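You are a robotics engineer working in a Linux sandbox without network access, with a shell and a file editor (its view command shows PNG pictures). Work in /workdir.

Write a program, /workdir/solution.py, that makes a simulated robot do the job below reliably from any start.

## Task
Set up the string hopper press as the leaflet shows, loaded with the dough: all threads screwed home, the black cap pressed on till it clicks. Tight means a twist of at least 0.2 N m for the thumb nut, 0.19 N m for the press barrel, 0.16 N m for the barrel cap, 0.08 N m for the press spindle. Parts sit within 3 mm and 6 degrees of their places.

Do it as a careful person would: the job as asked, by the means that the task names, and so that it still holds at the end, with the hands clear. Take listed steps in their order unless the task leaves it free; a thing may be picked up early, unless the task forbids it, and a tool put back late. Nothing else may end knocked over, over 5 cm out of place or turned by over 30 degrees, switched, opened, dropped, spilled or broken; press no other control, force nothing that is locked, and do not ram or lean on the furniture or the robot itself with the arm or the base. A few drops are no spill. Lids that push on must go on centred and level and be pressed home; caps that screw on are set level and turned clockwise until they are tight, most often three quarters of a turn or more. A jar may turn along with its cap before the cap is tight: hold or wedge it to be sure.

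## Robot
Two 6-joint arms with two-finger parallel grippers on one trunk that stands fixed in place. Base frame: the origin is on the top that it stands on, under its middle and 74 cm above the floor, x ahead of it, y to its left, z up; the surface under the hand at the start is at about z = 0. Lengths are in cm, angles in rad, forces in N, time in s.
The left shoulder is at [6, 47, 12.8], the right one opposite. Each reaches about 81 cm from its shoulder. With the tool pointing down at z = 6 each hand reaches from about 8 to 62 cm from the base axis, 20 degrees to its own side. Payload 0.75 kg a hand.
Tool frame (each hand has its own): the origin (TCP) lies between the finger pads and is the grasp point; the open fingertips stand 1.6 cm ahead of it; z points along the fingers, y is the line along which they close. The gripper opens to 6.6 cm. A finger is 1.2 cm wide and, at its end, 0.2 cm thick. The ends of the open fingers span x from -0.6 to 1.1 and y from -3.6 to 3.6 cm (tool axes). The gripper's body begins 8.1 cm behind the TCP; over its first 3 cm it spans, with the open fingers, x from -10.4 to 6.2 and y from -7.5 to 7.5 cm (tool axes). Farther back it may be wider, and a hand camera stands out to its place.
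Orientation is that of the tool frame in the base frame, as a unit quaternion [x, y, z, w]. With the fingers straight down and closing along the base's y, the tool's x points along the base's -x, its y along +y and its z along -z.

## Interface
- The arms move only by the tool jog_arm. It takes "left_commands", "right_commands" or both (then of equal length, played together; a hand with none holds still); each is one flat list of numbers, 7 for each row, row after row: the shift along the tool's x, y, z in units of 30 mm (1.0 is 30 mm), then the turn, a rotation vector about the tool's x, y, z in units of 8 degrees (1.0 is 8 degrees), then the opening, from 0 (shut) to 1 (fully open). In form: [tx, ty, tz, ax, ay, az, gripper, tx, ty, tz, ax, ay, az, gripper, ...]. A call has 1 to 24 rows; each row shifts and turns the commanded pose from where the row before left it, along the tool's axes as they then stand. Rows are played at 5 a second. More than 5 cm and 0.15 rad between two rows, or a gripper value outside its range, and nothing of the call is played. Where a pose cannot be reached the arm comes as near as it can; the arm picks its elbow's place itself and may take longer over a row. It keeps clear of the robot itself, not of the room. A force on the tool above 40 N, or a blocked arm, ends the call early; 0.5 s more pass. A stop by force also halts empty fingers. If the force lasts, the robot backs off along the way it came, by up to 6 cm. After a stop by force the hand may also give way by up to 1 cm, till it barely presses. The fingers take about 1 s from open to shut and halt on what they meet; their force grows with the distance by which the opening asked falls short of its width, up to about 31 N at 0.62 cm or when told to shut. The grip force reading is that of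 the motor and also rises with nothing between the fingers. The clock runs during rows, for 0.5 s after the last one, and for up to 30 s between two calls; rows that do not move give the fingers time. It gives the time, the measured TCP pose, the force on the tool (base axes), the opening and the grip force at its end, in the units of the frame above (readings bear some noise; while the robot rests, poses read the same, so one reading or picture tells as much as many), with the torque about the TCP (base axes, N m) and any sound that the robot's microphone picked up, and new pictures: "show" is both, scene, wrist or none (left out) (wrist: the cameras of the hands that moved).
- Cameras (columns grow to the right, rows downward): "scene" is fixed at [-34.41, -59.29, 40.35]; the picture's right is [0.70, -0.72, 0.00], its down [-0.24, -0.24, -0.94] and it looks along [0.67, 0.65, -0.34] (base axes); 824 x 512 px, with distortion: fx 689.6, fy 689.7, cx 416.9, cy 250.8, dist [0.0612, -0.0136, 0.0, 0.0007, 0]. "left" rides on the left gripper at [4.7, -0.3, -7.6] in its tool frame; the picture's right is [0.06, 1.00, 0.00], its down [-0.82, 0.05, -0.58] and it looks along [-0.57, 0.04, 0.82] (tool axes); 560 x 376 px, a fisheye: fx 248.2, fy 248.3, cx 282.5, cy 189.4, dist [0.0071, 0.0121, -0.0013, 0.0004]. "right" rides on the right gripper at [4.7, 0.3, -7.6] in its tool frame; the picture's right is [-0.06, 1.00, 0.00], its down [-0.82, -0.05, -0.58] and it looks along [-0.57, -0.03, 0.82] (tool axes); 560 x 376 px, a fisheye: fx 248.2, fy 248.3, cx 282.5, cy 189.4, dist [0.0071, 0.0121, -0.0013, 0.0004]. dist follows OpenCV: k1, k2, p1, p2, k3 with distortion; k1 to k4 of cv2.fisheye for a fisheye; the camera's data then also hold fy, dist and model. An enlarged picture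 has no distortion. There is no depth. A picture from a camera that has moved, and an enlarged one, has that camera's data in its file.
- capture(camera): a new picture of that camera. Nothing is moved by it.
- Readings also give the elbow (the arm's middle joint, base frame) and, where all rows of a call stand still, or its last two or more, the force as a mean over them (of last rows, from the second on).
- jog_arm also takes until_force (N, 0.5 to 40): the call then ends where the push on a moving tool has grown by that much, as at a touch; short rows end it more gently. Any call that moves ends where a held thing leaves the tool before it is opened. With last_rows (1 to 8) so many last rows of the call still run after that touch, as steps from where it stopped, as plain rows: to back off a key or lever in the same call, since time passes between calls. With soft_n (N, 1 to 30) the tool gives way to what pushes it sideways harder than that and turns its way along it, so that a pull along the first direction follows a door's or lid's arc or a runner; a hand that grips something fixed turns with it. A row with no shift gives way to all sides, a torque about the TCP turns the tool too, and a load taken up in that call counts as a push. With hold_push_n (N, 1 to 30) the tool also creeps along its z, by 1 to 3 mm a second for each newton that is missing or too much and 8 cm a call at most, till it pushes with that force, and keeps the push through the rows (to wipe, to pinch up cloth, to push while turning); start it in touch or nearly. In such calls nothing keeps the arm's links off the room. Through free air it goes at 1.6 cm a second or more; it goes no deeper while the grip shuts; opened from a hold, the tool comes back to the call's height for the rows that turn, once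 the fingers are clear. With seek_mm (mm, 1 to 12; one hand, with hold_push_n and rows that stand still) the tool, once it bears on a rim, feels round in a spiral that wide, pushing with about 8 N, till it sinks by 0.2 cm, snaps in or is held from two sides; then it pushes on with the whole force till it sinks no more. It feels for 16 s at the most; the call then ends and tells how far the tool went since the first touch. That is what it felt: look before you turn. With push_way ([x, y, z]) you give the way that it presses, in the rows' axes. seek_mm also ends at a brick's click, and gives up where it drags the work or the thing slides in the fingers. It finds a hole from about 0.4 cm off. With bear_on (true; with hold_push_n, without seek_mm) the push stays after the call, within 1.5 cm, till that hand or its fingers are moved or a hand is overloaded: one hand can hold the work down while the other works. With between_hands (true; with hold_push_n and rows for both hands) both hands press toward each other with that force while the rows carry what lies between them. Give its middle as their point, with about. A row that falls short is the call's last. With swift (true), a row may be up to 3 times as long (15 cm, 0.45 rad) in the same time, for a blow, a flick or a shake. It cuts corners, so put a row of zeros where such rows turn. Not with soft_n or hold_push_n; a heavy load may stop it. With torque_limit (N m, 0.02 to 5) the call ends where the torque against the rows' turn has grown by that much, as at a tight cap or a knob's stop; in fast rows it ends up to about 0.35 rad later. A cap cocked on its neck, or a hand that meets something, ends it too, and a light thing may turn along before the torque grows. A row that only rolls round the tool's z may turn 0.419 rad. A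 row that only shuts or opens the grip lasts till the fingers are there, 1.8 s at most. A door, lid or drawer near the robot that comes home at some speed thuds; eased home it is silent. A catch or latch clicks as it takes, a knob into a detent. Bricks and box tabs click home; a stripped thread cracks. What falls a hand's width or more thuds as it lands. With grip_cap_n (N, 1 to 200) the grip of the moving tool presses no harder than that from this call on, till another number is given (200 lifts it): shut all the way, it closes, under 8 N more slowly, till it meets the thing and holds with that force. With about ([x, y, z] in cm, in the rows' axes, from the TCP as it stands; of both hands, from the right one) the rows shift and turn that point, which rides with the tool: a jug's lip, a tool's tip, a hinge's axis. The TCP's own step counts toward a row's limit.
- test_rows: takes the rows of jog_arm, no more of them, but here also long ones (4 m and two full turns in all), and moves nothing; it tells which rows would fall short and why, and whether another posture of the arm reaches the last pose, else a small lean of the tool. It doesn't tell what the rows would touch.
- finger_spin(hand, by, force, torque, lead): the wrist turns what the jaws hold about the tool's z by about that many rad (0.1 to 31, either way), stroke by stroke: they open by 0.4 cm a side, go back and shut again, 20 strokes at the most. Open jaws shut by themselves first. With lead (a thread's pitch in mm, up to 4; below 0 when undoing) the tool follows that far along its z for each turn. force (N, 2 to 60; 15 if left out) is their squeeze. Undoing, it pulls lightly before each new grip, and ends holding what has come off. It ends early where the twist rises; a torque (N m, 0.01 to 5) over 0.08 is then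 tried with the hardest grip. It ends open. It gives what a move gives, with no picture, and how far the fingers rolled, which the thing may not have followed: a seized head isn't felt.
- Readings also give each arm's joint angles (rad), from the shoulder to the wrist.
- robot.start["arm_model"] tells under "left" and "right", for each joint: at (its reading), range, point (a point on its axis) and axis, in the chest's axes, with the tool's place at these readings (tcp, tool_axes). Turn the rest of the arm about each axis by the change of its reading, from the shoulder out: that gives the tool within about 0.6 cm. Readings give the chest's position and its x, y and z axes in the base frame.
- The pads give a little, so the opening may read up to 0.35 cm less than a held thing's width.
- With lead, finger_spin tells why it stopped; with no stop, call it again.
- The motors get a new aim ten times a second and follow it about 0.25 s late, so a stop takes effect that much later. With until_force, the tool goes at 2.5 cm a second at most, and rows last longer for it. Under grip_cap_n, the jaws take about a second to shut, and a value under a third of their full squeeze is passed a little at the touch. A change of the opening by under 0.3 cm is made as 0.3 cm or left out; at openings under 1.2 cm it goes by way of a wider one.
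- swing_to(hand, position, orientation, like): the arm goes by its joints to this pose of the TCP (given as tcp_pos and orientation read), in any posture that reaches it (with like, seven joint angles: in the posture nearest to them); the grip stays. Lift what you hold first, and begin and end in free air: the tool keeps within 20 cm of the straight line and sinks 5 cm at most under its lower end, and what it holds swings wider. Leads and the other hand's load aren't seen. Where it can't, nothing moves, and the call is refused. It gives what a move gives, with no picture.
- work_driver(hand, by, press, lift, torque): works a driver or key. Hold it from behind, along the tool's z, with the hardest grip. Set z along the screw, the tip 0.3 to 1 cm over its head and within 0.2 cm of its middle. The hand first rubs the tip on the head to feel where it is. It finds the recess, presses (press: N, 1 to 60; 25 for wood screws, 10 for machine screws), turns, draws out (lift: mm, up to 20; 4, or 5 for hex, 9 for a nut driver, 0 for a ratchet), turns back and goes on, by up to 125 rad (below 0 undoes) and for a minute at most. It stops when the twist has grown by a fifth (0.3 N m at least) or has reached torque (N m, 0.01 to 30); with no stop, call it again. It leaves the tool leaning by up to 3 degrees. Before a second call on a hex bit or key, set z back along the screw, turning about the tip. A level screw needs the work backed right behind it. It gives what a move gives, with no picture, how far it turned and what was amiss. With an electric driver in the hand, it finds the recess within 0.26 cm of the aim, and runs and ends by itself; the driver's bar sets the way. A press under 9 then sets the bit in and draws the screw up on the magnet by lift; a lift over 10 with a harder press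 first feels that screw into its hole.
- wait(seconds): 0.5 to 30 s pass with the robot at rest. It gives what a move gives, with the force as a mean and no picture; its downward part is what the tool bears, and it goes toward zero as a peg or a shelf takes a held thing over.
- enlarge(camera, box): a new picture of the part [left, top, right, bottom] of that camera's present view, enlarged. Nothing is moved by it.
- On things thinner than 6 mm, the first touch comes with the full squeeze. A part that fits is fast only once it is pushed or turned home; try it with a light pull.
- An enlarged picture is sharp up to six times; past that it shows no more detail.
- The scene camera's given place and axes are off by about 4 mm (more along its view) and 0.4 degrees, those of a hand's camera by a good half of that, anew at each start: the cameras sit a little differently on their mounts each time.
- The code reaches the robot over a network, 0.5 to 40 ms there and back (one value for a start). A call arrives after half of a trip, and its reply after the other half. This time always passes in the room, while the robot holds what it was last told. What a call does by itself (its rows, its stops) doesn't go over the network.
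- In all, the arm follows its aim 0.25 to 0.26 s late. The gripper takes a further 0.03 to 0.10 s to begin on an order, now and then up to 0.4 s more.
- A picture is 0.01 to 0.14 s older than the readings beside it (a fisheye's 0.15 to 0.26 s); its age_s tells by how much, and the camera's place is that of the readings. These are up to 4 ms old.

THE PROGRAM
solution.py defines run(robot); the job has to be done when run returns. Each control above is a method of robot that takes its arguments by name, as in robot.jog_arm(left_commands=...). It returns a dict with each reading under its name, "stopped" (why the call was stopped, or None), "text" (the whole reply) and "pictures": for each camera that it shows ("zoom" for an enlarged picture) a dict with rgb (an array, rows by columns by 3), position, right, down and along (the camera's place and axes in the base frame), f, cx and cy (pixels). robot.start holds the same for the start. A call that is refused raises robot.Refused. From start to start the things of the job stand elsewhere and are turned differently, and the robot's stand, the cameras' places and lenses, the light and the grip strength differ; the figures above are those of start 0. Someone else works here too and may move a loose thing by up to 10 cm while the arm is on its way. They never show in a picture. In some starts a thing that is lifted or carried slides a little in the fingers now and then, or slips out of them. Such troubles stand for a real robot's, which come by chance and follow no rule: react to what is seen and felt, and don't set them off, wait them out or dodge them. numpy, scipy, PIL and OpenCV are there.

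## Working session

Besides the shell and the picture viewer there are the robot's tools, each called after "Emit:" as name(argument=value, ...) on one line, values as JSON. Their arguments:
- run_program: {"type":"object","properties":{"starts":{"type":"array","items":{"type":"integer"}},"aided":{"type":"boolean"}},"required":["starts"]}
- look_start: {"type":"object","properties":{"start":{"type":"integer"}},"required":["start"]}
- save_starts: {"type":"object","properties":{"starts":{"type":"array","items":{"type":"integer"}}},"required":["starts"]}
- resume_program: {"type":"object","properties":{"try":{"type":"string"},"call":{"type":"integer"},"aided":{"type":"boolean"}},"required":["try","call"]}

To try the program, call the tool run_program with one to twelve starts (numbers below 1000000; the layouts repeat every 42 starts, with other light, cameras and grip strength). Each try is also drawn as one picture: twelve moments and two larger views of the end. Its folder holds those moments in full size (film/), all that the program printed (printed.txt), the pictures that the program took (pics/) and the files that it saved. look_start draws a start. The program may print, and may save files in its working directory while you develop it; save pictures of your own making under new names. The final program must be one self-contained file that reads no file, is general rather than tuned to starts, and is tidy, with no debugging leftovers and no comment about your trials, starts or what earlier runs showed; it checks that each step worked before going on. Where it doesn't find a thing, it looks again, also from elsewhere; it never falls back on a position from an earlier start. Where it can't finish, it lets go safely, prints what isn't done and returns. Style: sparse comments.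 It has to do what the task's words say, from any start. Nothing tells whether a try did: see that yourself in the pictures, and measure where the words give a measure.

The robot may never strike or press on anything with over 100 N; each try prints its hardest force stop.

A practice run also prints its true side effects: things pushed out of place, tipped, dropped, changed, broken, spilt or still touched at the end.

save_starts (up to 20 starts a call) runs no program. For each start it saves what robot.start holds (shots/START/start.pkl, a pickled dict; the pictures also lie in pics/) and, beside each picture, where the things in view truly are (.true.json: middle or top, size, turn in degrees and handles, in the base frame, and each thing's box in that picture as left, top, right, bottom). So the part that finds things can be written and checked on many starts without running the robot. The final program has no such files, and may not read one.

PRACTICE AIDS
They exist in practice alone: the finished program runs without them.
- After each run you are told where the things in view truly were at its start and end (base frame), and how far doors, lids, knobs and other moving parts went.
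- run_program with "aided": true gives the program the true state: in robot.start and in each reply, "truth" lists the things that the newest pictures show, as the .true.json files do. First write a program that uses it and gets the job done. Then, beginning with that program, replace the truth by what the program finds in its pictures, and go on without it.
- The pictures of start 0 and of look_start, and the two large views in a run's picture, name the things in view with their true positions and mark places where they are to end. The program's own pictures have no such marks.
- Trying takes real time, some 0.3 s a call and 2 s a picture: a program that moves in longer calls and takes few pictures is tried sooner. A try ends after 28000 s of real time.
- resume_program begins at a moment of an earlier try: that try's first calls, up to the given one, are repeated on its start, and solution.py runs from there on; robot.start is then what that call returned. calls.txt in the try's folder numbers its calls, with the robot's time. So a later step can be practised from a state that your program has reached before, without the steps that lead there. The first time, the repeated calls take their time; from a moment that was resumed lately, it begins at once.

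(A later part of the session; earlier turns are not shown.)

```bash
cd /workdir && cat src/h_hands.py src/i_base.py
```

```text
# ---------------------------------------------------------------- taking, setting down and screwing

Grip = namedtuple("Grip", "height leaning_height width past force")
GRIPS = {
    **{name: Grip(0.75, 0.7, 4.0, 0.4, 20) for name in [*NESTS, "steel disc"]},
    "saucer": Grip(1.6, 1.6, 0.1, 0.4, 31), "bridge": Grip(0.24, 0.24, 5.58, 0.6, 31),
    "nut": Grip(1.2, 1.2, 2.75, 0.85, 31), "dough": Grip(3.2, 2.8, 3.4, 1.0, 4), "barrel": Grip(7.5, 5.0, 4.8, 0.9, 31),
    "piston": Grip(2.3, 2.2, 1.38, 0.5, 31), "cap": Grip(2.6, 2.6, 2.57, 0.6, 31),
    "spindle": Grip(5.07, 5.07, 2.76, 0.7, 31), "wheel": Grip(1.2, 1.2, 2.61, 0.4, 31),
    "black cap": Grip(0.8, 0.8, 2.0, 0.45, 20),
}
Thread = namedtuple("Thread", "pitch length tight")
THREADS = {"nut": Thread(0.125, 0.77, 0.2), "barrel": Thread(0.2, 0.5, 0.19), "cap": Thread(0.2, 0.5, 0.16),
           "spindle": Thread(0.4, 2.0, 0.08)}
TIPS, PAD_MIDDLE, STROKE = 1.55, 0.36, 2.85
FLIP = np.diag([-1.0, 1, -1, 1])


def grasps(kind, leans):
    """Tool frames in a part's own frame, and how far each leans from its axis."""
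    grip, frames, slants = GRIPS[kind], [], []
    for lean in leans:
        place = shift(z=grip.leaning_height if abs(lean) > 20 else grip.height)
        if kind == "saucer":
            place = shift(0, 4.44) @ place @ spin(-15 * DEG, X)
        pad = shift(-0.07 if kind in THREADS and not lean else -PAD_MIDDLE, 0, grip.past - TIPS)
        for roll in (0, np.pi) if kind == "bridge" else np.arange(24) * np.pi / 12:
            for half in (0, np.pi) if kind == "saucer" else (0,):
                frames.append(spin(roll) @ place @ spin(lean * DEG, Y) @ FLIP @ spin(half) @ pad)
                slants.append(abs(lean))
    return np.array(frames), np.array(slants)


def likenesses(kind):
    """The turns that leave a part looking the same."""
    folds = FOLDS[kind] if kind in FOLDS and kind != "spindle" else 24
    return np.array([spin(2 * np.pi * k / folds) for k in range(folds)])


def approach_gap(kind):
    return min(GRIPS[kind].width + 1.3, WIDEST)


class Hands:
    def __init__(self, room, eyes):
        self.room, self.eyes = room, eyes

    def costs(self, arm, poses, lift):
        """Joints and strain for tool poses that also have to be reached from `lift` cm above."""
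        q, reached = arm.solve(poses)
        above = poses.copy()
        above[..., 2, 3] += lift
        high, also = arm.solve(above)
        good = reached & also & (abs(high - q).max(-1) < 0.8)
        return q, np.where(good, np.maximum(strain(q), strain(high)), np.inf)

    def room_for(self, arm, pose, kind, solids, links=True):
        """How clear the open hand stays on its way in to a pose."""
        q, reached = arm.solve([pose @ shift(z=-back) for back in (0, 1.2, 3.5)])
        return self.room.clearance(arm, q, hand_balls(approach_gap(kind)), solids, 1.0, links).min() if reached.all() else -1

    def plan(self, thing, goals, arms, leans, lift, liking=None):
        """The best arm and grasp for taking a thing from where it lies to one of the goals."""
        frames, slants = grasps(thing.kind, leans)
        goals = (np.asarray(goals)[:, None] @ likenesses(thing.kind)).reshape(-1, 4, 4)
        options = []
        for arm in arms:
            taking = self.costs(arm, thing.pose @ frames, 3.0)[1] + slants / 15
            taking = taking + (liking(arm, thing.pose @ frames) if liking else 0)
            for k in np.flatnonzero(np.isfinite(taking)):
                setting = self.costs(arm, goals @ frames[k], lift)[1]
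                if np.isfinite(setting).any():
                    options.append((taking[k] + setting.min(), arm, frames[k], setting))
        there = self.room.solids([thing])
        best = None
        for cost, arm, grasp, setting in sorted(options, key=lambda option: option[0]):
            if best and cost > best[0]:
                break
            space = min(self.room_for(arm, thing.pose @ grasp, thing.kind, there),
                        self.room_for(arm, thing.pose @ grasp, thing.kind, thing.solid(), False) + 0.3)
            if space < 0.05:
                continue
            for k in np.argsort(setting)[:12]:
                if np.isfinite(setting[k]) and self.room_for(arm, goals[k] @ grasp, thing.kind, there) > -0.1:
                    cost += setting[k] - setting.min() + 4 * max(0.6 - space, 0)
                    if not best or cost < best[0]:
                        best = cost, arm, grasp, goals[k]
                    break
        return best

    def close(self, arm, thing):
        grip, held = GRIPS[thing.kind], inverse(arm.tool()) @ thing.pose
        arm.grip(0, grip.force, 2)
        if abs(arm.gap - grip.width) > 0.45:
            raise Trouble(f"the fingers missed the {thing.name}")
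        if thing.kind != "saucer":
            held[1, 3] -= carry(held, (0, 0, grip.height))[1]
        arm.load, thing.in_hand, thing.pose, thing.seat = thing, held, None, None

    def take(self, arm, thing, grasp):
        """Measures the thing from just above it, closes the fingers on it and lifts it."""
        arm.grip(max(approach_gap(thing.kind), 4.5))
        for _ in range(3):
            before = thing.pose
            self.room.travel(arm, arm.solve(thing.pose @ grasp @ shift(z=-3.5))[0])
            arm.rest()
            self.eyes.loose_thing(arm, thing)
            if norm(difference(thing.pose @ grasp, before @ grasp)[:3]) < 1.2:
                break
        goal = thing.pose @ grasp
        arm.opening = approach_gap(thing.kind) / WIDEST
        arm.line(goal @ shift(z=-1.6))
        arm.settle(goal @ shift(z=-1.6), (0, 0, 1), 0.2, 0.5, 0.03, 4, goal[:3, 2])
        arm.line(goal @ shift(z=-0.1), 0.5)
        arm.settle(goal, (0, 0, 1), 0.06 if thing.kind in THREADS else 0.12, 0.1, 0.02, 10, goal[:3, 2])
        arm.rest()
        self.close(arm, thing)
        note("grip", arm, goal)
        arm.line(moved(arm.tool(), 3.0 * Z), 1.0)
        arm.rest()
        self.eyes.held_thing(arm)

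    def placing(self, arm, goal, lift, wound=False):
        """Of all the turns of the load that look the same at the goal, the one the arm manages best."""
        thing, solids = arm.load, self.room.solids()
        poses = goal @ likenesses(thing.kind) @ inverse(thing.in_hand)
        q, cost = self.costs(arm, poses, lift)
        cost = cost + (abs(q[:, 5] + 2.5) if wound else norm((q - arm.q) * LEVERS, axis=1) / 100)
        space = np.array([self.room_for(arm, pose, thing.kind, solids) if np.isfinite(c) else -1
                          for pose, c in zip(poses, cost)])
        if space.max() < -0.25:
            raise Trouble(f"the {thing.name} cannot be set down as it is held")
        return likenesses(thing.kind)[np.argmin(np.where(space < -0.25, np.inf, cost - 4 * np.minimum(space, 0.6)))]

    def lower(self, arm, goal, heights, across=0.05):
        """Brings the load down over its goal, lining it up at each of the heights."""
        back, foot = inverse(arm.load.in_hand), arm.load.in_hand[:3, 3]
        for height in heights:
            arm.line(moved(goal, height * Z) @ back, 0.6)
            arm.settle(moved(goal, height * Z) @ back, foot, across, 0.15, 0.012)

    def height_over(self, arm, goal):
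        return (arm.tool() @ arm.load.in_hand)[2, 3] - goal[2, 3]

    def sink(self, arm, goal, slack=0.15):
        """Presses the load lightly into its place, stirring it where it sticks."""
        back = inverse(arm.load.in_hand)
        for press, stir in ((0.05, 0), (0.3, 0), (0.3, 0.2), (0.4, 0.4)):
            depth = max(self.height_over(arm, goal) - 0.3, 0) if stir else 0
            path = [moved(goal, stir * heading(a) * (a < 7) + (depth - press) * Z) @ back
                    for a in np.arange(10 if stir else 1) * 0.8]
            arm.follow(arm.solve(path)[0], 0.25)
            note("sink", arm, goal @ back, press)
            if self.height_over(arm, goal) < slack:
                break
        arm.rest()
        return self.height_over(arm, goal) < slack

    def release(self, arm):
        thing = arm.load
        thing.pose, arm.load = arm.tool() @ thing.in_hand, None
        arm.grip(approach_gap(thing.kind), rows=2)

    def let_go(self, arm):
        self.release(arm)
        arm.line(arm.tool() @ shift(z=-3.5), 0.8)

    def set_down(self, arm, goal):
        goal = goal @ self.placing(arm, goal, 3.0)
        self.room.travel(arm, arm.solve(moved(goal, 2.5 * Z) @ inverse(arm.load.in_hand))[0])
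        arm.rest()
        self.eyes.held_thing(arm)
        self.lower(arm, goal, [0.8], 0.3)
        arm.line(moved(goal, -0.25 * Z) @ inverse(arm.load.in_hand), 0.25)
        note("down", arm, goal @ inverse(arm.load.in_hand))
        arm.rest()
        thing = arm.load
        self.let_go(arm)
        thing.pose = frame(goal[:3, :3], np.r_[thing.pose[:2, 3], goal[2, 3]])

    def centre_on(self, arm, thing, axis):
        """Rolls the open hand back, sees the part from two sides on the way, and grips it on the roll axis."""
        grip, views = GRIPS[thing.kind], []
        pose = frame(axis, carry(thing.pose, (0, 0, grip.height))) @ shift(z=-grip.height)
        for roll in (np.pi - STROKE, -STROKE):
            arm.roll(roll - arm.q[5])
            views.append(self.eyes.close_up(arm, thing.shape, pose))
        others = self.eyes.cover(views[0], [thing])
        turns = np.arange(8) * np.pi / 16 if thing.kind == "spindle" else [0]
        fit = match(views, thing.shape, [pose @ spin(a) for a in turns], 0.2, (0.004, 0.004, 0.1), others)
        note("regrip", arm, fit, pose, views[-1], thing.shape, others)
        if fit.score < 0.2:
            raise Trouble(f"the {thing.name} is not seen between the fingers")
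        thing.pose, tool = fit.pose, arm.tool()
        goal = frame(swing(tool[:3, 2], -axis[:, 2]) @ tool[:3, :3], carry(fit.pose, (0, 0, grip.height)))
        goal = goal @ shift(-0.07, 0, grip.past - TIPS)
        if norm(difference(goal, tool)[:3]) > 0.8:
            arm.line(goal, 0.5)
        arm.settle(goal, (0, 0, 1), 0.06, 0.15, 0.015)
        note("centred", arm, goal)
        arm.rest()
        self.close(arm, thing)

    def stroke(self, arm, sink):
        """Turns the load clockwise as far as the wrist goes, bearing down on it; tells whether it got stiff."""
        for part in (0.5, 1.0):
            arm.follow(arm.solve([moved(arm.tool(), -sink / 2 * Z)])[0], 0.3)
            stiff = arm.roll(part * (STROKE - arm.q[5]), 0.3, torque_limit=0.1)
            note("stroke", arm, stiff)
            if stiff:
                return True
        return False

    def tighten(self, arm, tight):
        """Turns on in small steps; tells whether the twist passed `tight` with a margin."""
        twists = []
        while len(twists) < 12 and arm.q[5] < 3.0:
            arm.roll(0.025)
            twists.append(arm.twist)
            note("tighten", arm, len(twists))
            if np.mean(twists[-2:]) > 1.6 * tight + 0.12 and len(twists) > 1:
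                break
        arm.roll(-max(twists[-1], 0) / 10)
        return np.mean(sorted(twists)[-3:]) > tight + 0.03

    def screw(self, arm, thing, goal):
        """Screws a part that sits on its thread down until it is tight."""
        thread = THREADS[thing.kind]
        for _ in range(int(thread.length / thread.pitch * 1.3) + 6):
            if not arm.load:
                self.centre_on(arm, thing, goal[:3, :3])
            tight = self.stroke(arm, thread.pitch) and arm.q[5] < 2.6 and self.tighten(arm, thread.tight)
            note("height", arm, self.height_over(arm, goal))
            arm.rest()
            self.release(arm)
            arm.sync()
            if tight:
                return arm.line(arm.tool() @ shift(z=-3.5), 0.8)
        raise Trouble(f"the {thing.name} does not get tight")


# ---------------------------------------------------------------- bringing the base within reach

DRAG_SPREAD = 12.0
RIM = np.concatenate(np.linspace(square(1), np.roll(square(1), -1, 0), 10, endpoint=False)) * (10.5, 9.4)


def spots(states, points):
    """Where points of the base lie for each state (x, y, yaw)."""
    c, s = np.cos(states[..., 2:]), np.sin(states[..., 2:])
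    x, y = np.transpose(points)[:2]
    return np.stack([states[..., :1] + c * x - s * y, states[..., 1:2] + s * x + c * y], -1)


def dragged(states, posts, steps):
    """How the base slides and turns when a post is moved by a step; also the line of the pull."""
    lever = spots(states, [post[:2, 3] for post in POSTS])[np.arange(len(states)), posts] - states[:, :2]
    lever = lever[:, ::-1] * (-1, 1)
    swerve = (lever * steps).sum(1, keepdims=True) / (DRAG_SPREAD ** 2 + (lever ** 2).sum(1, keepdims=True))
    return states + np.c_[steps - swerve * lever, swerve], steps - swerve * lever


def awkwardness(room, states):
    """How hard it is for the arms to work at the press."""
    points = spots(states, [M[:2, 3] for M in [AXIS] + POSTS])
    left, right = (norm(points - arm.shoulder[:2], axis=-1) for arm in room.arms)
    over = lambda reach, most: np.maximum(reach - most, 0)
    return (2 * over(np.minimum(left[:, 0], right[:, 0]), 47.0) + 0.25 * over(right[:, 0], 48)
            + 0.25 * over(left[:, 1:], 54).sum(1) + over(np.minimum(left, right), 54).sum(1))


def floor_plan(room, things):
    """A function that gives the distance from points on the table to the nearest obstacle."""
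    cells = np.ones((400, 400), np.uint8)
    cell = lambda points: np.round((np.asarray(points)[..., :2] + (20, 50)) * 4).astype(np.int32)
    outlines = [circle(5.6), carry(room.anchor, [(54, -16, 0), (54, 29, 0), (70, 29, 0), (70, -16, 0)])]
    outlines += [carry(room.anchor, Shape(board).corners) for board in BOARDS]
    outlines += [carry(thing.pose, surface_balls(thing.shape)[:, :3]) for thing in things]
    for points in outlines:
        cv2.fillConvexPoly(cells, cv2.convexHull(cell(points)), 0)
    distance = cv2.distanceTransform(cells, cv2.DIST_L2, 5) / 4
    return lambda points: distance[tuple(np.clip(cell(points), 0, 399).T[::-1])].T


def plan_pulls(room, things):
    """Pulls (post, step) that slide the base to a good place, and how awkward that place still is."""
    space = floor_plan(room, things)
    states = np.array([[*room.base[:2, 3], np.arctan2(room.base[1, 0], room.base[0, 0])]])
    tight = min(space(spots(states, RIM)).min() - 0.25, 0.9)
    posts, ways = np.repeat([0, 1], 24), np.tile(circle(1.5), (2, 1))
    plans, spent = [[]], np.zeros(1)
    best = awkwardness(room, states)[0], [], states[0]
    for _ in range(6):
        parent, action = np.divmod(np.arange(len(states) * 48), 48)
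        now, cost, grown = states[parent], spent[parent] + 0.6, []
        for length in range(1, 9):
            now = dragged(now, posts[action], ways[action])[0]
            gap = space(spots(now, RIM)).min(1)
            cost = cost + 0.02 + 0.02 * length * np.maximum(2.0 - gap, 0) ** 2
            now, cost, parent, action = (a[gap > tight] for a in (now, cost, parent, action))
            grown.append((now, cost, parent, action, np.full(len(now), length)))
        now, cost, parent, action, length = (np.concatenate(column) for column in zip(*grown))
        if not len(now):
            break
        total = cost + awkwardness(room, now)
        order = np.argsort(total)
        order = order[np.sort(np.unique(np.round(now[order] / (1.5, 1.5, 0.15)), axis=0, return_index=True)[1])][:120]
        plans = [plans[parent[k]] + [(posts[action[k]], ways[action[k]] * length[k])] for k in order]
        states, spent = now[order], cost[order]
        if total[order[0]] < best[0]:
            best = total[order[0]], plans[0], states[0]
    return best


def pull_post(room, eyes, post, step):
    state = np.array([[*room.base[:2, 3], np.arctan2(room.base[1, 0], room.base[0, 0])]])
    line = unit(np.r_[dragged(state, [post], step[None])[1][0], 0])
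    step, solids, options = np.r_[step, 0], room.solids(), []
    grip = POSTS[post] @ shift(z=4.6)
    for arm in room.arms:
        for sign in (-1, 1):
            for lean in range(-45, 46, 15):
                axes = turn(line * lean * DEG) @ np.array([cross(sign * line, -Z), sign * line, -Z]).T
                pose = frame(axes, carry(room.base @ grip, (0, 0, 0))) @ shift(z=-0.6)
                q, reached = arm.solve([pose, moved(pose, 6 * Z), moved(pose, 1.2 * step), moved(pose, step + 6 * Z)])
                if reached.all() and np.ptp(q, axis=0).max() < 1.5:
                    space = min(room.clearance(arm, q[:2], hand_balls(3.6), solids).min() + 0.5,
                                room.clearance(arm, q[2:], hand_balls(3.6), room.solids(["base"])).min())
                    if space > 0.7:
                        options.append((strain(q).max() + abs(lean) / 30 + norm((q[1] - arm.q) * LEVERS) / 60, arm, pose))
    if not options:
        raise Trouble("no arm can pull the base")
    _, arm, pose = min(options, key=lambda option: option[0])
    relative = inverse(room.base) @ pose
    arm.grip(WIDEST)
    room.travel(arm, arm.solve(moved(pose, 6 * Z))[0])
    arm.rest()
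    eyes.station(arm)
    pose = room.base @ relative
    arm.opening = 3.6 / WIDEST
    arm.line(moved(pose, 5.5 * Z))
    arm.line(pose, 1.0)
    arm.settle(pose, (0, 0, 1), 0.15, 0.4, 0.04, 5)
    arm.grip(0, 200, 2)
    start = arm.tool()[:3, 3]
    for _ in range(3):
        left = step - (arm.tool()[:3, 3] - start) * (1, 1, 0)
        if left @ unit(step) < 0.4 or arm.gap < 1.0:
            break
        arm.line(moved(pose, step + 1.5 * line + (left if _ else 0)), 0.8)
        note("pull", arm, moved(pose, step))
    arm.rest(2)
    done = (arm.tool()[:3, 3] - start)[None, :2]
    arm.grip(3.6, rows=2)
    arm.line(moved(arm.tool(), 6 * Z), 1.2)
    for _ in range(8):
        state = dragged(state, [post], done / 8)[0]
    room.set_base(shift(*state[0, :2]) @ spin(state[0, 2]))
    return arm
```

```bash
cd /workdir && cat src/j_job.py dev/aid.py dev/mech.py dev/m_mech.py dev/drypatch.py dev/fake.py dev/dry.py dev/lib.py dev/mont.py build.py
```

```text
# ---------------------------------------------------------------- the job

UPRIGHT, ANY_LEAN = (0,), (0, 15, -15, 30, -30, 45, -45, 55, -55)
# a part's home (on the base, or on the spindle), what it goes onto, and the height and radius of that mouth
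Step = namedtuple("Step", "name home mate entry radius")
STEPS = [
    *[Step(name, home, None, 0.3, 2.4) for name, home in NESTS.items()],
    Step("saucer", AXIS @ shift(z=PLATE), None, 0.3, 4.0),
    Step("bridge", AXIS @ shift(z=POST_TOP), None, 2.0, 7.5),
    Step("first nut", POSTS[0] @ shift(z=7.48), None, 1.52, 0.8),
    Step("second nut", POSTS[1] @ shift(z=7.48), None, 1.52, 0.8),
    Step("steel disc", AXIS @ shift(z=7.91), "bridge", 0.5, 2.3),
    Step("dough", AXIS @ shift(z=8.19), "steel disc", 0.8, 2.0),
    Step("barrel", AXIS @ shift(z=7.48), "bridge", 0.93, 2.5),
    Step("piston", AXIS @ shift(z=12.99), "barrel", 3.03, 2.3),
    Step("cap", AXIS @ shift(z=14.92), "barrel", 1.1, 2.4),
    Step("spindle", AXIS @ shift(z=15.8), "cap", 2.44, 1.0),
    Step("wheel", shift(z=5.77), "spindle", 1.56, 1.2),
    Step("black cap", shift(z=7.33), "spindle", 0.95, 1.0),
]
OVERHEAD = {"barrel": 5.5, "wheel": 2.5}


class Job:
    def __init__(self, robot):
        self.arms = []
        self.arms += [Arm(robot, hand, self.arms) for hand in ("left", "right")]
        self.room = Room(self.arms)
        self.eyes = Eyes(self.room)
        self.hands = Hands(self.room, self.eyes)

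    def park(self, arm):
        self.room.travel(arm, arm.solve(frame(downward(np.pi), (40, arm.side * 40, 27)))[0])

    def study_base(self, arm, count=6):
        """Looks at the base from several sides to learn the arm's faults."""
        room, eyes = self.room, self.eyes
        for k in range(count):
            want = downward(2.4 * k, (0, 25, 40)[k % 3] * DEG, 1.7 * k)
            distance = (18, 11, 14, 22)[k % 4]
            q = vantage(room, arm, carry(room.base, (0, 0, 3)), (4.7 - 0.15 * distance, 0, distance), (0, 15, 30, 45),
                        lambda M: 6 * norm(M[:, :3, :3] - want, axis=(1, 2)), 4.0)
            if q is None:
                continue
            room.travel(arm, q)
            arm.rest()
            view = arm.picture()
            rough = max(2.5 / (1 + k) ** 1.5, 0.6)
            fit = match([view], BASE, [room.base], rough, 0.04 * rough, eyes.cover(view, ["base"]))
            fit = refine([view], BASE, fit.pose, belief(fit.pose, 3, 0.15), 2, eyes.cover(view, ["base"]))
            note("study", arm, fit, room.base)
            if fit.score > 0.45:
                eyes.sightings.add(view, fit)
                room.set_base(eyes.sightings.solve())

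    def bring_base(self):
        room = self.room
        for _ in range(8):
            _, pulls, _ = plan_pulls(room, [thing for thing in room.things.values() if thing.seat is None])
            if not pulls:
                break
            arm = pull_post(room, self.eyes, *pulls[0])
            arm.grip(WIDEST)
            room.travel(arm, vantage(room, arm, carry(room.base, (0, 0, 3)), (2.5, 0, 14)))
            arm.rest()
            self.eyes.station(arm, 1.5)
            self.park(arm)

    def free_spots(self, thing):
        """Upright poses on the boards and the table with room round them."""
        room = self.room
        points = np.mgrid[8:52:2.0, -42:48:2.0, 0:1].reshape(3, -1).T
        reach = thing.shape.high[0]
        edges = Shape(*BOARDS).placed(room.anchor).distance(points + 0.45 * Z, 9.0)
        inside = np.array([Block(b.low + (reach + 0.8, reach + 0.8, -1), b.high - (reach + 0.8, reach + 0.8, 0))
                           .distance(carry(inverse(room.anchor), points)) < 0 for b in BOARDS]).any(0)
        points[inside, 2] = 0.9
        others = Shape(*room.trunk.pieces, *Shape(*FURNITURE.pieces[2:]).placed(room.anchor).pieces, *room.loose([thing]))
        space = others.distance(points + 0.5 * Z, 9.0) - reach
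        good = (inside | (edges > reach + 0.8)) & (space > 1.5)
        return np.array([frame(p=point) for point in points[good]]), np.minimum(space[good], 4.0)

    def relay(self, thing, goal, leans, lift):
        """Stands a thing up where an arm can take it on to its goal."""
        hands = self.hands
        spots, space = self.free_spots(thing)
        frames = grasps(thing.kind, leans)[0]
        onward = np.full(len(spots), 20.0)
        for arm in self.arms:
            ending = hands.costs(arm, goal @ frames, lift)[1].min()
            onward = np.minimum(onward, hands.costs(arm, spots[:, None] @ frames[::3], 3.0)[1].min(1) + ending)
        order = np.argsort(onward - 0.5 * space + norm(spots[:, :3, 3] - thing.middle(), axis=1) / 20)
        for some in (order[:4], order[4:40:4], order[40::12]):
            plan = hands.plan(thing, spots[some], self.arms, ANY_LEAN, 3.0)
            if plan:
                _, arm, grasp, spot = plan
                hands.take(arm, thing, grasp)
                hands.set_down(arm, spot)
                return self.park(arm)
        raise Trouble(f"no arm can take the {thing.name}")

    def home(self, step):
        return self.room.things["spindle"].seat @ step.home if step.mate == "spindle" else step.home

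    def fetch(self, thing, step):
        lift = OVERHEAD.get(step.name, step.entry) + 2.0
        for _ in range(4):
            goal = self.room.base @ self.home(step)
            for leans in (UPRIGHT, ANY_LEAN):
                plan = self.hands.plan(thing, [goal], self.arms, leans, lift)
                if plan:
                    self.hands.take(plan[1], thing, plan[2])
                    return plan[1]
            self.relay(thing, goal, ANY_LEAN, lift)
        raise Trouble(f"the {thing.name} could not be brought to the press")

    def line_up(self, arm, step):
        """Holds the load just over the mouth of its seat; returns its pose at home."""
        room, eyes, hands, thing = self.room, self.eyes, self.hands, arm.load
        top, seat = OVERHEAD.get(step.name, step.entry), self.home(step)
        seat = seat @ hands.placing(arm, room.base @ seat, top + 2.0, thing.kind in THREADS and in_line(thing))
        mouth = seat @ shift(z=step.entry)
        points = carry(room.base @ mouth, np.c_[circle(step.radius), np.zeros(24)])
        room.travel(arm, eyes.outlook(arm, room.base @ seat @ shift(z=top + 2.0) @ inverse(thing.in_hand), points))
        arm.rest()
        eyes.station(arm)
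        goal = eyes.mate(arm, room.things.get(step.mate), mouth, max(step.radius + 1.5, 4.0)) @ seat
        eyes.held_thing(arm)
        room.travel(arm, arm.solve(moved(goal, (top + 1.5) * Z) @ inverse(thing.in_hand))[0], 1.5)
        hands.lower(arm, goal, np.linspace(top, step.entry, 2 + int((top - step.entry) / 1.6))[:-1][:4 * (top > step.entry)] + 0.25, 0.1)
        hands.lower(arm, goal, [step.entry + 0.25])
        return goal

    def insert(self, arm, step):
        hands, thing = self.hands, arm.load
        goal = self.line_up(arm, step)
        thread = THREADS.get(thing.kind)
        end = moved(goal, thread.length * Z) if thread else goal
        if step.entry - (end[2, 3] - goal[2, 3]) > 1.0:
            hands.lower(arm, goal, [step.entry - 0.6], 0.1)
        note("sunk", arm, hands.sink(arm, end))
        return goal

    def reach_over(self, thing, goal):
        """Puts an open hand straight over a part that sits on its thread."""
        frames = grasps(thing.kind, UPRIGHT)[0]
        options = []
        for arm in self.arms:
            q, cost = self.hands.costs(arm, righted(thing.pose) @ frames, 3.0)
            options += [(c + abs(joints[5] - np.pi + STROKE), arm, pose) for joints, c, pose in zip(q, cost, righted(thing.pose) @ frames)]
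        cost, arm, pose = min(options, key=lambda option: option[0])
        if not np.isfinite(cost):
            raise Trouble(f"no arm can turn the {thing.name}")
        arm.grip(approach_gap(thing.kind))
        self.room.travel(arm, arm.solve(pose @ shift(z=-2.5))[0])
        return arm


def in_line(thing):
    return angle_between(thing.in_hand[:3, 2], -Z) < 4 * DEG
# ---- development aids (never part of the final file)
import pickle, time, sys, traceback
KINDS={"steel saucer":"saucer","press bridge":"bridge","steel disc":"steel disc","star disc":"star disc","ribbon disc":"ribbon disc","noodle disc":"noodle disc",
 "dough roll":"dough","press piston":"piston","hand wheel":"wheel","thumb nut":"nut","press barrel":"barrel","barrel cap":"cap","press spindle":"spindle","wheel cap":"black cap"}
def truth_room(room,T):
    for t in T:
        R=turn(Z*t['yaw']*DEG)
        if t['name']=='press base': room.base=frame(R,[*t['centre'][:2],0]);continue
        n=k=KINDS[t['name']]
        if any(o.kind==k and norm(o.middle()-t['centre'])<1 for o in room.things.values()): continue
        if k=='nut': n='second nut' if 'first nut' in room.things else 'first nut'
        if t['tilt']>45: R=R@turn(X*t['tilt']*DEG)
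        room.things[n]=Thing(n,k,frame(R,t['centre']-R@SHAPES[k].middle));room.things[n].truth=t
        if k=='bridge': room.anchor=shift(*np.round((np.array(t['centre'][:2])-(46,37.5))/5)*5)
SHOTS=[]
def snap(arm,tag,points=None,**kw):
    v=arm.picture(points,**kw)
    SHOTS.append(dict(tag=tag,hand=arm.hand,q=arm.q.copy(),gap=arm.gap,aim=arm.aim.copy(),zoom=points is not None))
    pickle.dump(SHOTS,open('shots.pkl','wb'))
    return v
LOG=open('log.txt','w',buffering=1);np.set_printoptions(precision=2,suppress=True,linewidth=250)
NOW=dict(t=0,n=0,truth=[],pic=0)
def log(*a): print('%5.0f #%d'%(NOW['t'],NOW['n']),*a,file=LOG)
_call=Arm.call
def _logged(self,name,**k):
    r=_call(self,name,**k);NOW['n']+=1;NOW['t']=r.get('time_s',NOW['t'])
    if r.get('truth'): NOW['truth']=r['truth']
    t=r['text']
    if r['stopped'] or 'as far as' in t or 'sound' in t or 'heard' in t: log('  !!',name,r['stopped'],[l for l in t.split('\n') if not l.startswith(('left_','right_','chest','time_s'))and 'joints allow' not in l])
    return r
Arm.call=_logged
def dstr(A,B,axes=None):
    d=difference(A,B);R=np.eye(3) if axes is None else axes[:3,:3];return '%s %s'%(d[:3]@R,(d[3:]@R/DEG).round(1))
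def note(what,arm,*a):
    if isinstance(a[0],Fit):
        log(what,arm.hand[0],'score %.2f n %d'%(a[0].score,a[0].count),'moved',dstr(a[0].pose,a[1],arm.tool() if what.startswith('held') else None))
        if len(a)>2:
            im=a[2].rgb.copy();im[a[2].free==0]//=2
            for P,c in((a[1],(255,0,255)),(a[0].pose,(0,255,0))):
                for u in outline(a[2],a[3],P,7.,*a[4:])[1]: cv2.circle(im,tuple(int(x*16) for x in u),14,c,-1,cv2.LINE_AA,4)
            cv2.putText(im,'%d %s %.2f'%(NOW['n'],what,a[0].score),(4,22),0,.8,(255,255,255),2);cv2.imwrite('fit_%04d.jpg'%NOW['n'],im[...,::-1])
    elif not isinstance(a[0],(dict,np.ndarray)): log(what,*a,'xyz',arm.tool()[:3,3],'q5 %.3f lead %.3f T %.2f gap %.2f sq %.0f'%(arm.q[5],arm.aim[5]-arm.q[5],arm.twist,arm.gap,arm.squeeze),arm.force.round())
    elif isinstance(a[0],dict): log(what,arm.hand[0],[l for l in a[0]['text'].split('\n') if not l.startswith(('left_','right_','chest','time_s'))],'z %.2f gap %.2f'%(arm.tool()[2,3],arm.gap))
    else: log(what,arm.hand[0],'off',dstr(arm.tool(),a[0]),'gap %.2f sq %.1f F'%(arm.gap,arm.squeeze),arm.force,*a[1:])
_settle=Arm.settle
def _ls(self,goal,point=(0,0,0),*a,**k):
    n=NOW['n'];m=dstr(self.tool()@frame(p=point),goal@frame(p=point));r=_settle(self,goal,point,*a,**k)
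    print(NOW['n'],self.hand[0],r,NOW['n']-n,m,'->',dstr(self.tool()@frame(p=point),goal@frame(p=point)),a[:3],file=SL);return r
SL=open('settle.txt','w',buffering=1);Arm.settle=_ls
_send=Arm.send;SENT=open('sent.txt','w',buffering=1)
def _lsend(self,aims,**o):
    q0=self.q;r=_send(self,aims,**o);print(NOW['n'],int(self.side),len(aims),int(bool(self.load)),*np.r_[q0,self.aim,self.q].round(5),file=SENT);return r
Arm.send=_lsend
class Proxy:
    def __init__(s,r,start=None): s.r=r;s.Refused=r.Refused;s.start=start or r.start
    def __getattr__(s,n): return getattr(s.r,n)
def seen_truth(job,cams=('scene',)):
    T=[]
    for c in cams: T+=job.arms[0].call('capture',camera=c)['truth']
    return T
def tr(job,name):
    T=[t for t in NOW['truth'] if KINDS.get(t['name'],'base')==name]
    for t in T[:2]: log('   truth',name,t['centre'],'local',carry(inverse(job.room.base),t['centre']),'yaw',t['yaw'],'tilt',t['tilt'],t['foot_top_z'])
def aided_pose(job,t):
    room=job.room;c=np.array(t.truth['centre'],float);G=[];arm=job.arms[int(c[1]<room.anchor[1,3]+5)]
    for a in np.arange(24)*np.pi/12:
        R=turn(heading(a)*t.truth['tilt']*DEG)@turn(Z*t.truth['yaw']*DEG);G.append(frame(R,c-R@t.shape.middle))
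    t.pose=G[0]
    if t.truth['tilt']<4: return
    room.travel(arm,vantage(room,arm,c,(3.0,0,6+t.shape.radius),margin=3));arm.rest()
    v=job.eyes.close_up(arm,t.shape,t.pose,2)
    f=match([v],t.shape,G,(1,1,.5),.12,job.eyes.cover(v,[t]),np.eye(3));note(t.name,arm,f,t.pose,v,t.shape);t.pose=f.pose;job.park(arm)
def aided_find(job,t):
    for a in job.arms: job.park(a)
    for attempt in range(3):
        T=[u for u in seen_truth(job,('scene','left','right')) if KINDS.get(u['name'])==t.kind]
        others=[o.middle() for o in job.room.things.values() if o is not t and o.kind==t.kind and o.pose is not None]
        T=[u for u in T if all(norm(o-u['centre'])>2 for o in others)]
        if T: t.truth=T[0];log('refound',T[0]);aided_pose(job,t);break
        for a in job.arms: job.room.travel(a,vantage(job.room,a,np.array([(12,a.side*22,0),(35,a.side*20,0),(20,0,0)][attempt]),(0,0,22)))
    for a in job.arms: job.park(a)
def start(robot):
    job=Job(robot);room=job.room;T=list(robot.start['truth'])+seen_truth(job,('left','right'))
    truth_room(room,T)
    for arm in job.arms: arm.sync();log('fingers',arm.sight_fingers())
    for arm in job.arms: job.park(arm)
    for arm in job.arms: job.study_base(arm);job.park(arm);log('faults',(arm.faults*1e3).round())
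    return job
def save(job,tag):
    S=dict(n=NOW['n'],base=job.room.base,anchor=job.room.anchor,things={n:(t.kind,t.pose,t.seat,t.in_hand,getattr(t,'truth',None)) for n,t in job.room.things.items()},
      arms=[dict(bracket=a.bracket,faults=a.faults,aim=a.aim,drift=a.drift,synced=a.synced,opening=a.opening,load=a.load and a.load.name,q=a.q,gap=a.gap) for a in job.arms],extra=EXTRA)
    pickle.dump(S,open('state_%s.pkl'%tag.replace(' ','_'),'wb'));log('SAVED',tag)
EXTRA={}
def restore(robot,run,tag):
    S=pickle.load(open(f'/workdir/runs/{run}/state_{tag}.pkl','rb'));st=pickle.load(open('/workdir/shots/%s/start.pkl'%run.split('start')[1].split('_')[0],'rb'))
    job=Job(Proxy(robot,st));room=job.room;room.base,room.anchor=S['base'],S['anchor'];NOW['n']=S['n'];EXTRA.update(S.get('extra',{}))
    for n,(k,p,s,h,u) in S['things'].items(): t=room.things[n]=Thing(n,k,p);t.seat,t.in_hand,t.truth=s,h,u
    for a,d in zip(job.arms,S['arms']): a.__dict__.update(d);a.load=room.things.get(d['load'])
    for a in job.arms:
        if 'mount' in a.__dict__:
            a.bracket=shift(-.18)@a.__dict__.pop('mount');a.faults=np.r_[a.faults,np.zeros(6)]
            if a.load: a.load.in_hand=shift(-.18)@a.load.in_hand
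        if type(robot).__name__=='Fake': robot.k[a.hand].q=a.q;robot.put(a.hand,a.bare(a.aim)[0]);robot.state[a.hand+'_finger_gap']=a.gap
        else: a.read(robot.start)
    return job
def guard(f):
    def run(robot):
        try: f(robot)
        except Trouble as e: log('TROUBLE',e);print('trouble',e)
        except Exception: log(traceback.format_exc());print('crash')
    return run
def check(job,arm,t,goal):
    room=job.room;t.pose=frame(goal[:3,:3],np.r_[goal[:2,3],t.pose[2,3]]);t.seat=inverse(room.base)@t.pose;arm.rest()
    job.eyes.station(arm,skip=[t]);v=job.eyes.close_up(arm,t.shape,t.pose);o=job.eyes.cover(v,[t])
    f=match([v],t.shape,[t.pose@spin(a) for a in (np.arange(8)*np.pi/16 if t.kind=='spindle' else [0])],.2,(.03,.03,.12),o);note('check '+t.name,arm,f,t.pose,v,t.shape,o);tr(job,t.kind)
    t.pose=f.pose;t.seat=inverse(room.base)@t.pose;log('   seat',t.seat[:3,3])
def do(job,step):
    t=job.room.things[step.name];hands=job.hands;log('=====',t.name)
    if t.truth['tilt']>3 and t.pose is not None: aided_pose(job,t)
    for k in range(4):
        try:
            arm=next((a for a in job.arms if a.load),None) or job.fetch(t,step);save(job,'held_'+t.name);goal=job.insert(arm,step);break
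        except Trouble as e:
            log('TROUBLE',e)
            for a in job.arms:
                if a.load and abs(a.gap-GRIPS[t.kind].width)<.4: raise
                if a.load: a.load=None;a.grip(6.6)
                elif a.tool()[2,3]<15: a.grip(6.6);a.line(a.tool()@shift(z=-4))
            aided_find(job,t)
    EXTRA['goal']=goal;save(job,'in_'+t.name)
    if t.kind in THREADS:
        if not in_line(t):
            hands.let_go(arm);check(job,arm,t,goal);job.park(arm);arm=job.reach_over(t,goal);arm.rest();t.seat=inverse(job.room.base)@t.pose;seat=inverse(job.room.base)@goal;job.eyes.station(arm);goal=job.room.base@seat
        hands.screw(arm,t,goal)
    else: hands.let_go(arm)
    check(job,arm,t,goal);job.park(arm);save(job,t.name)
@guard
def run(robot):
    job=start(robot);room=job.room
    job.bring_base();log('base',room.base[:2,3]);save(job,'base')
    for step in STEPS:
        if step.name in ('bridge','steel disc','dough','barrel','piston','cap','spindle','wheel','black cap'): do(job,step)
import types
_m=match
def match(views,shape,guesses,*a,**k):
    f=_m(views,shape,guesses,*a,**k);return Fit(guesses[0],.9,200,np.eye(6)*100)
def refine(views,shape,pose,*a,**k): return Fit(pose,.9,200,np.eye(6)*100)
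Arm.sight_fingers=lambda s:True
Sightings.add=lambda s,v,f,anew=False:setattr(s,'last',f.pose)
Sightings.solve=lambda s:s.last
_g=Arm.grip
def _grip(s,gap,force=None,rows=1):
    if gap==0:
        p=s.tool()[:3,3];t=min([t for t in ROOM[0].things.values() if t.pose is not None],key=lambda t:norm(t.middle()-p));gap=GRIPS[t.kind].width if force!=200 else 1.6
    return _g(s,gap,force,rows)
Arm.grip=_grip
ROOM=[None];_ri=Room.__init__
def _init(s,a): _ri(s,a);ROOM[0]=s
Room.__init__=_init
Fake.finger_spin=lambda s,**k:s.reply()
_c=Fake.capture
Fake.capture=lambda s,camera:{**_c(s,camera),'truth':s.start['truth']}
Fake.test_rows=lambda s,**k:s.reply()
Hands.stroke=lambda s,arm,sink:(arm.roll(1-arm.q[5]),True)[1]
Hands.tighten=lambda s,arm,t:True
from lib import *
class Fake:
    """kinematic stand-in: follows rows exactly, pictures are those of the start"""
    class Refused(Exception): pass
    def __init__(s,n):
        s.start=pickle.load(open(f'/workdir/shots/{n}/start.pkl','rb'));s.start['truth']=truth(n)
        s.state=dict(s.start);s.t=0;s.calls=0;s.pictures=0
        s.k={h:Arm(s,h,[]) for h in('left','right')};s.cmd={h:a.tool() for h,a in s.k.items()}
    def put(s,h,M):
        a=s.k[h];q,ok=a.solve(M);lo,hi=a.play(q);q=a.q=np.clip(a.q,q-hi,q-lo);s.cmd[h]=M
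        s.state[h+'_joint angles']=np.insert(q*a.signs,2,0);s.state[h+'_tcp_pos']=a.bare(q)[0][:3,3]
    def reply(s,**k): s.calls+=1;return {**s.state,'stopped':None,'text':'','time_s':s.t,**k}
    def jog_arm(s,left_commands=None,right_commands=None,**o):
        for h,c in(('left',left_commands),('right',right_commands)):
            if c is None: continue
            M=s.cmd[h]
            for r in np.reshape(c,(-1,7)): M=M@frame(turn(r[3:6]*8*DEG),r[:3]*3);s.t+=.2;s.put(h,M)
            s.state[h+'_finger_gap']=r[6]*6.6
        s.t+=.5;return s.reply()
    def swing_to(s,hand,position,orientation,like=None):
        s.put(hand,frame(Rotation.from_quat(orientation).as_matrix(),position));s.t+=.8;return s.reply()
    def capture(s,camera): s.pictures+=1;return s.reply(pictures={camera:s.start['pictures'][camera]})
    def enlarge(s,camera,box): s.pictures+=1;return s.reply(pictures={'zoom':s.start['pictures'][camera]})
def rig(n):
    r=Fake(n);arms=[];arms+=[Arm(r,h,arms) for h in('left','right')];return r,arms,Room(arms)
import sys;sys.path.insert(0,'/workdir/dev')
from fake import *
os.makedirs('/tmp/w',exist_ok=True);os.chdir('/tmp/w')
for f in sorted(glob.glob('/workdir/src/*.py')): exec(compile(open(f).read(),f,'exec'))
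for f in sys.argv[2:]: exec(compile(open('/workdir/'+f).read(),f,'exec'))
for n in map(int,sys.argv[1].split(',')):
    r=Fake(n);t=time.time();run(r);print('start',n,'sim',round(r.t),'calls',r.calls,'pics',r.pictures,'cpu',round(time.time()-t,1));SHOTS.clear()
import sys,glob,json,pickle,os,time
for _f in sorted(glob.glob('/workdir/src/*.py')): exec(compile(open(_f).read(),_f,'exec'),globals())
from PIL import Image
np.set_printoptions(precision=3,suppress=True,linewidth=200)
from data import pics,truth,montage
def loadpic(path):
    path=path.replace('.png','').replace('.json','')
    d=json.load(open(path+'.json')); d['rgb']=np.array(Image.open(path+'.png').convert('RGB')); return d
def draw(view,items,scale=1,gain=1.0,mask=True):
    im=np.clip(view.rgb*gain,0,255).astype(np.uint8).copy()
    if mask: im[view.free==0]=im[view.free==0]//2+np.array([0,0,60],np.uint8)
    if scale!=1: im=cv2.resize(im,None,fx=scale,fy=scale,interpolation=cv2.INTER_CUBIC)
    cols=[(0,255,0),(0,255,255),(255,0,255),(255,0,0),(60,120,255)]
    for k,it in enumerate(items):
        _,px,nr,co,_=outline(view,it[0],it[1],4.0/scale*1.5,it[2] if len(it)>2 else None)
        for u in (px+.5)*scale-.5: cv2.circle(im,tuple(int(round(x*16)) for x in u),12,cols[k%5],-1,cv2.LINE_AA,4)
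    return im
def label(im,t):
    cv2.putText(im,t,(4,18),cv2.FONT_HERSHEY_SIMPLEX,.6,(0,0,0),3); cv2.putText(im,t,(4,18),cv2.FONT_HERSHEY_SIMPLEX,.6,(255,255,255),1); return im
def readpose(r,h): return frame(Rotation.from_quat(r[h+'_orientation']).as_matrix(),r[h+'_tcp_pos'])
def darkmask(v):
    d=(cv2.GaussianBlur(v.rgb,(0,0),1.5).astype(int)); m=((d.max(2)<75)&(d[...,0]-d[...,2]<14)).astype(np.uint8)
    m=cv2.morphologyEx(m,cv2.MORPH_OPEN,np.ones((5,5),np.uint8))
    n,l,st,_=cv2.connectedComponentsWithStats(m)
    m=np.isin(l,[i for i in range(1,n) if st[i,4]>1500]).astype(np.uint8)
    v.free=1-cv2.dilate(m,np.ones((7,7),np.uint8))
def truepose(t):
    return frame(turn(Z*t['yaw']*DEG),[t['centre'][0],t['centre'][1],t['foot_top_z'][0]])
import sys,glob;sys.path.insert(0,'/workdir/dev')
from data import montage
# usage: mont.py cols width file...   (run:NN = fit picture at call NN, run:pNN = program picture)
fs=[]
for a in sys.argv[3:]:
    if ':' in a:
        r,ns=a.split(':')
        for n in ns.split(','):
            if n[0]=='p': fs.append(sorted(glob.glob(f'/workdir/runs/{r}/pics/*.png'),key=lambda f:int(f.split('/')[-1].split('_')[0]))[int(n[1:])])
            else: fs.append(f'/workdir/runs/{r}/fit_{int(n):04d}.jpg')
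    else: fs.append(a)
montage(fs,'/tmp/m.png',int(sys.argv[1]),int(sys.argv[2]))
import glob,sys
def text(skip=()):
    return ''.join(open(f).read() for f in sorted(glob.glob('/workdir/src/*.py')) if not any(s in f for s in skip))
if __name__=='__main__':
    t=text()
    for extra in sys.argv[1:]: t+='\n\n'+open(extra).read()
    open('/workdir/solution.py','w').write(t); compile(t,'solution.py','exec'); print(len(t.splitlines()),'lines')
```

View /workdir/start0/pics/000_scene.png

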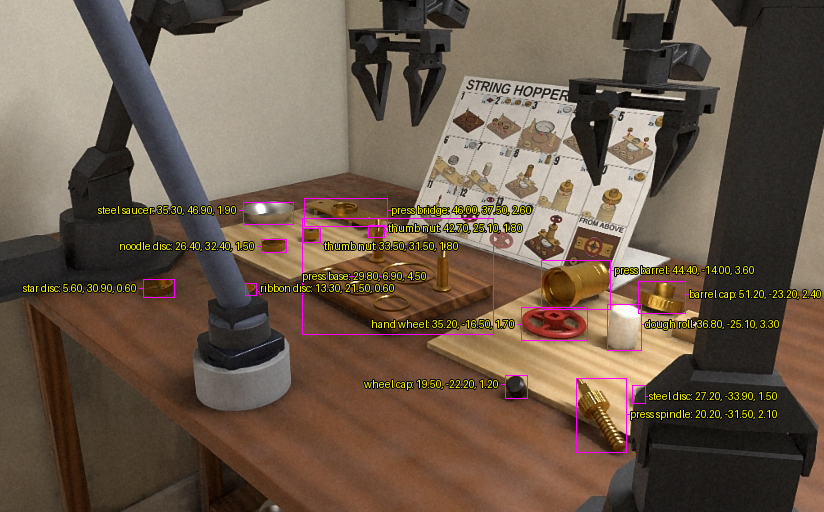

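```bash
cd /workdir && tail -30 /tmp/w/log.txt; ls runs; ls dev; ls runs/008_start5/pics | head -5
```

```text
  181 #2987 sink r off [ 0.    0.   -0.05] [ 0. -0.  0.] gap 4.00 sq 0.1 F [0.5 0.6 0. ] 0.05
  182 #2988 sunk True xyz [20.17 -2.86  9.86] q5 -0.770 lead 0.000 T -0.00 gap 4.00 sq 0 [0. 1. 0.]
  182 #2988 SAVED in_steel disc
  186 #2992 station r score 0.90 n 200 moved [0. 0. 0.] [0. 0. 0.]
  186 #2993 check steel disc r score 0.90 n 200 moved [0. 0. 0.] [0. 0. 0.]
  186 #2993    truth steel disc [22.0, -43.7, 1.5] local [ -6.33 -37.16   1.5 ] yaw 4.0 tilt 0 [0.9, 2.0]
  186 #2993    seat [-0.    2.9   7.86]
  190 #2994 SAVED steel disc
  190 #2994 ===== dough
  194 #2997 dough r score 0.90 n 200 moved [0. 0. 0.] [0. 0. 0.]
  197 #2998 TROUBLE no arm can take the dough
  199 #3003 refound {'name': 'dough roll', 'centre': [16.8, -30.4, 1.6], 'size': [3.4, 3.4, 4.8], 'yaw': 92.0, 'tilt': 90, 'foot_top_z': [-0.4, 3.7], 'box': [241, -11, 270, 23]}
  202 #3006 dough r score 0.90 n 200 moved [0. 0. 0.] [0. 0. 0.]
  207 #3009 TROUBLE no arm can take the dough
  209 #3014 refound {'name': 'dough roll', 'centre': [16.8, -30.4, 1.6], 'size': [3.4, 3.4, 4.8], 'yaw': 92.0, 'tilt': 90, 'foot_top_z': [-0.4, 3.7], 'box': [241, -11, 270, 23]}
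  213 #3017 dough r score 0.90 n 200 moved [0. 0. 0.] [0. 0. 0.]
  218 #3020 TROUBLE no arm can take the dough
  220 #3025 refound {'name': 'dough roll', 'centre': [16.8, -30.4, 1.6], 'size': [3.4, 3.4, 4.8], 'yaw': 92.0, 'tilt': 90, 'foot_top_z': [-0.4, 3.7], 'box': [241, -11, 270, 23]}
  223 #3028 dough r score 0.90 n 200 moved [0. 0. 0.] [0. 0. 0.]
  228 #3031 TROUBLE no arm can take the dough
  230 #3036 refound {'name': 'dough roll', 'centre': [16.8, -30.4, 1.6], 'size': [3.4, 3.4, 4.8], 'yaw': 92.0, 'tilt': 90, 'foot_top_z': [-0.4, 3.7], 'box': [241, -11, 270, 23]}
  234 #3039 dough r score 0.90 n 200 moved [0. 0. 0.] [0. 0. 0.]
  239 #3042 Traceback (most recent call last):
  File "dev/mech.py", line 55, in run
  File "dev/m_mech.py", line 6, in run
    for n in map(int,sys.argv[1].split(',')):
    
  File "dev/mech.py", line 77, in do
UnboundLocalError: cannot access local variable 'goal' where it is not associated with a value

001_start0
003_start0
005_start1
005_start14
005_start19
005_start4
005_start7
005_start8
006_start3
007_start3
008_start16
008_start17
008_start5
008_start8
009_start0
009_start19
009_start8
010_start0
010_start5
010_start8
011_start8
012_start12
012_start17
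012_start2
012_start3
012_start7
012_start8
013_start17
013_start2
013_start3
013_start7
013_start8
014_start13
014_start2
014_start3
015_start3
016_start13
016_start2
016_start3
017_start2
018_start2
019_start2
020_start2
__pycache__
aid.py
armfit.py
basic.py
bias.py
bundle.py
d13.py
data.py
dims.py
dry.py
drypatch.py
fake.py
fing.py
fingfit.py
geo.py
lib.py
log.txt
m_data.py
m_mech.py
m_nut.py
m_self.py
mech.py
mont.py
parts13.py
pnp13.py
self15.py
showp.py
000_left.json
000_left.png
000_right.json
000_right.png
000_scene.json
```

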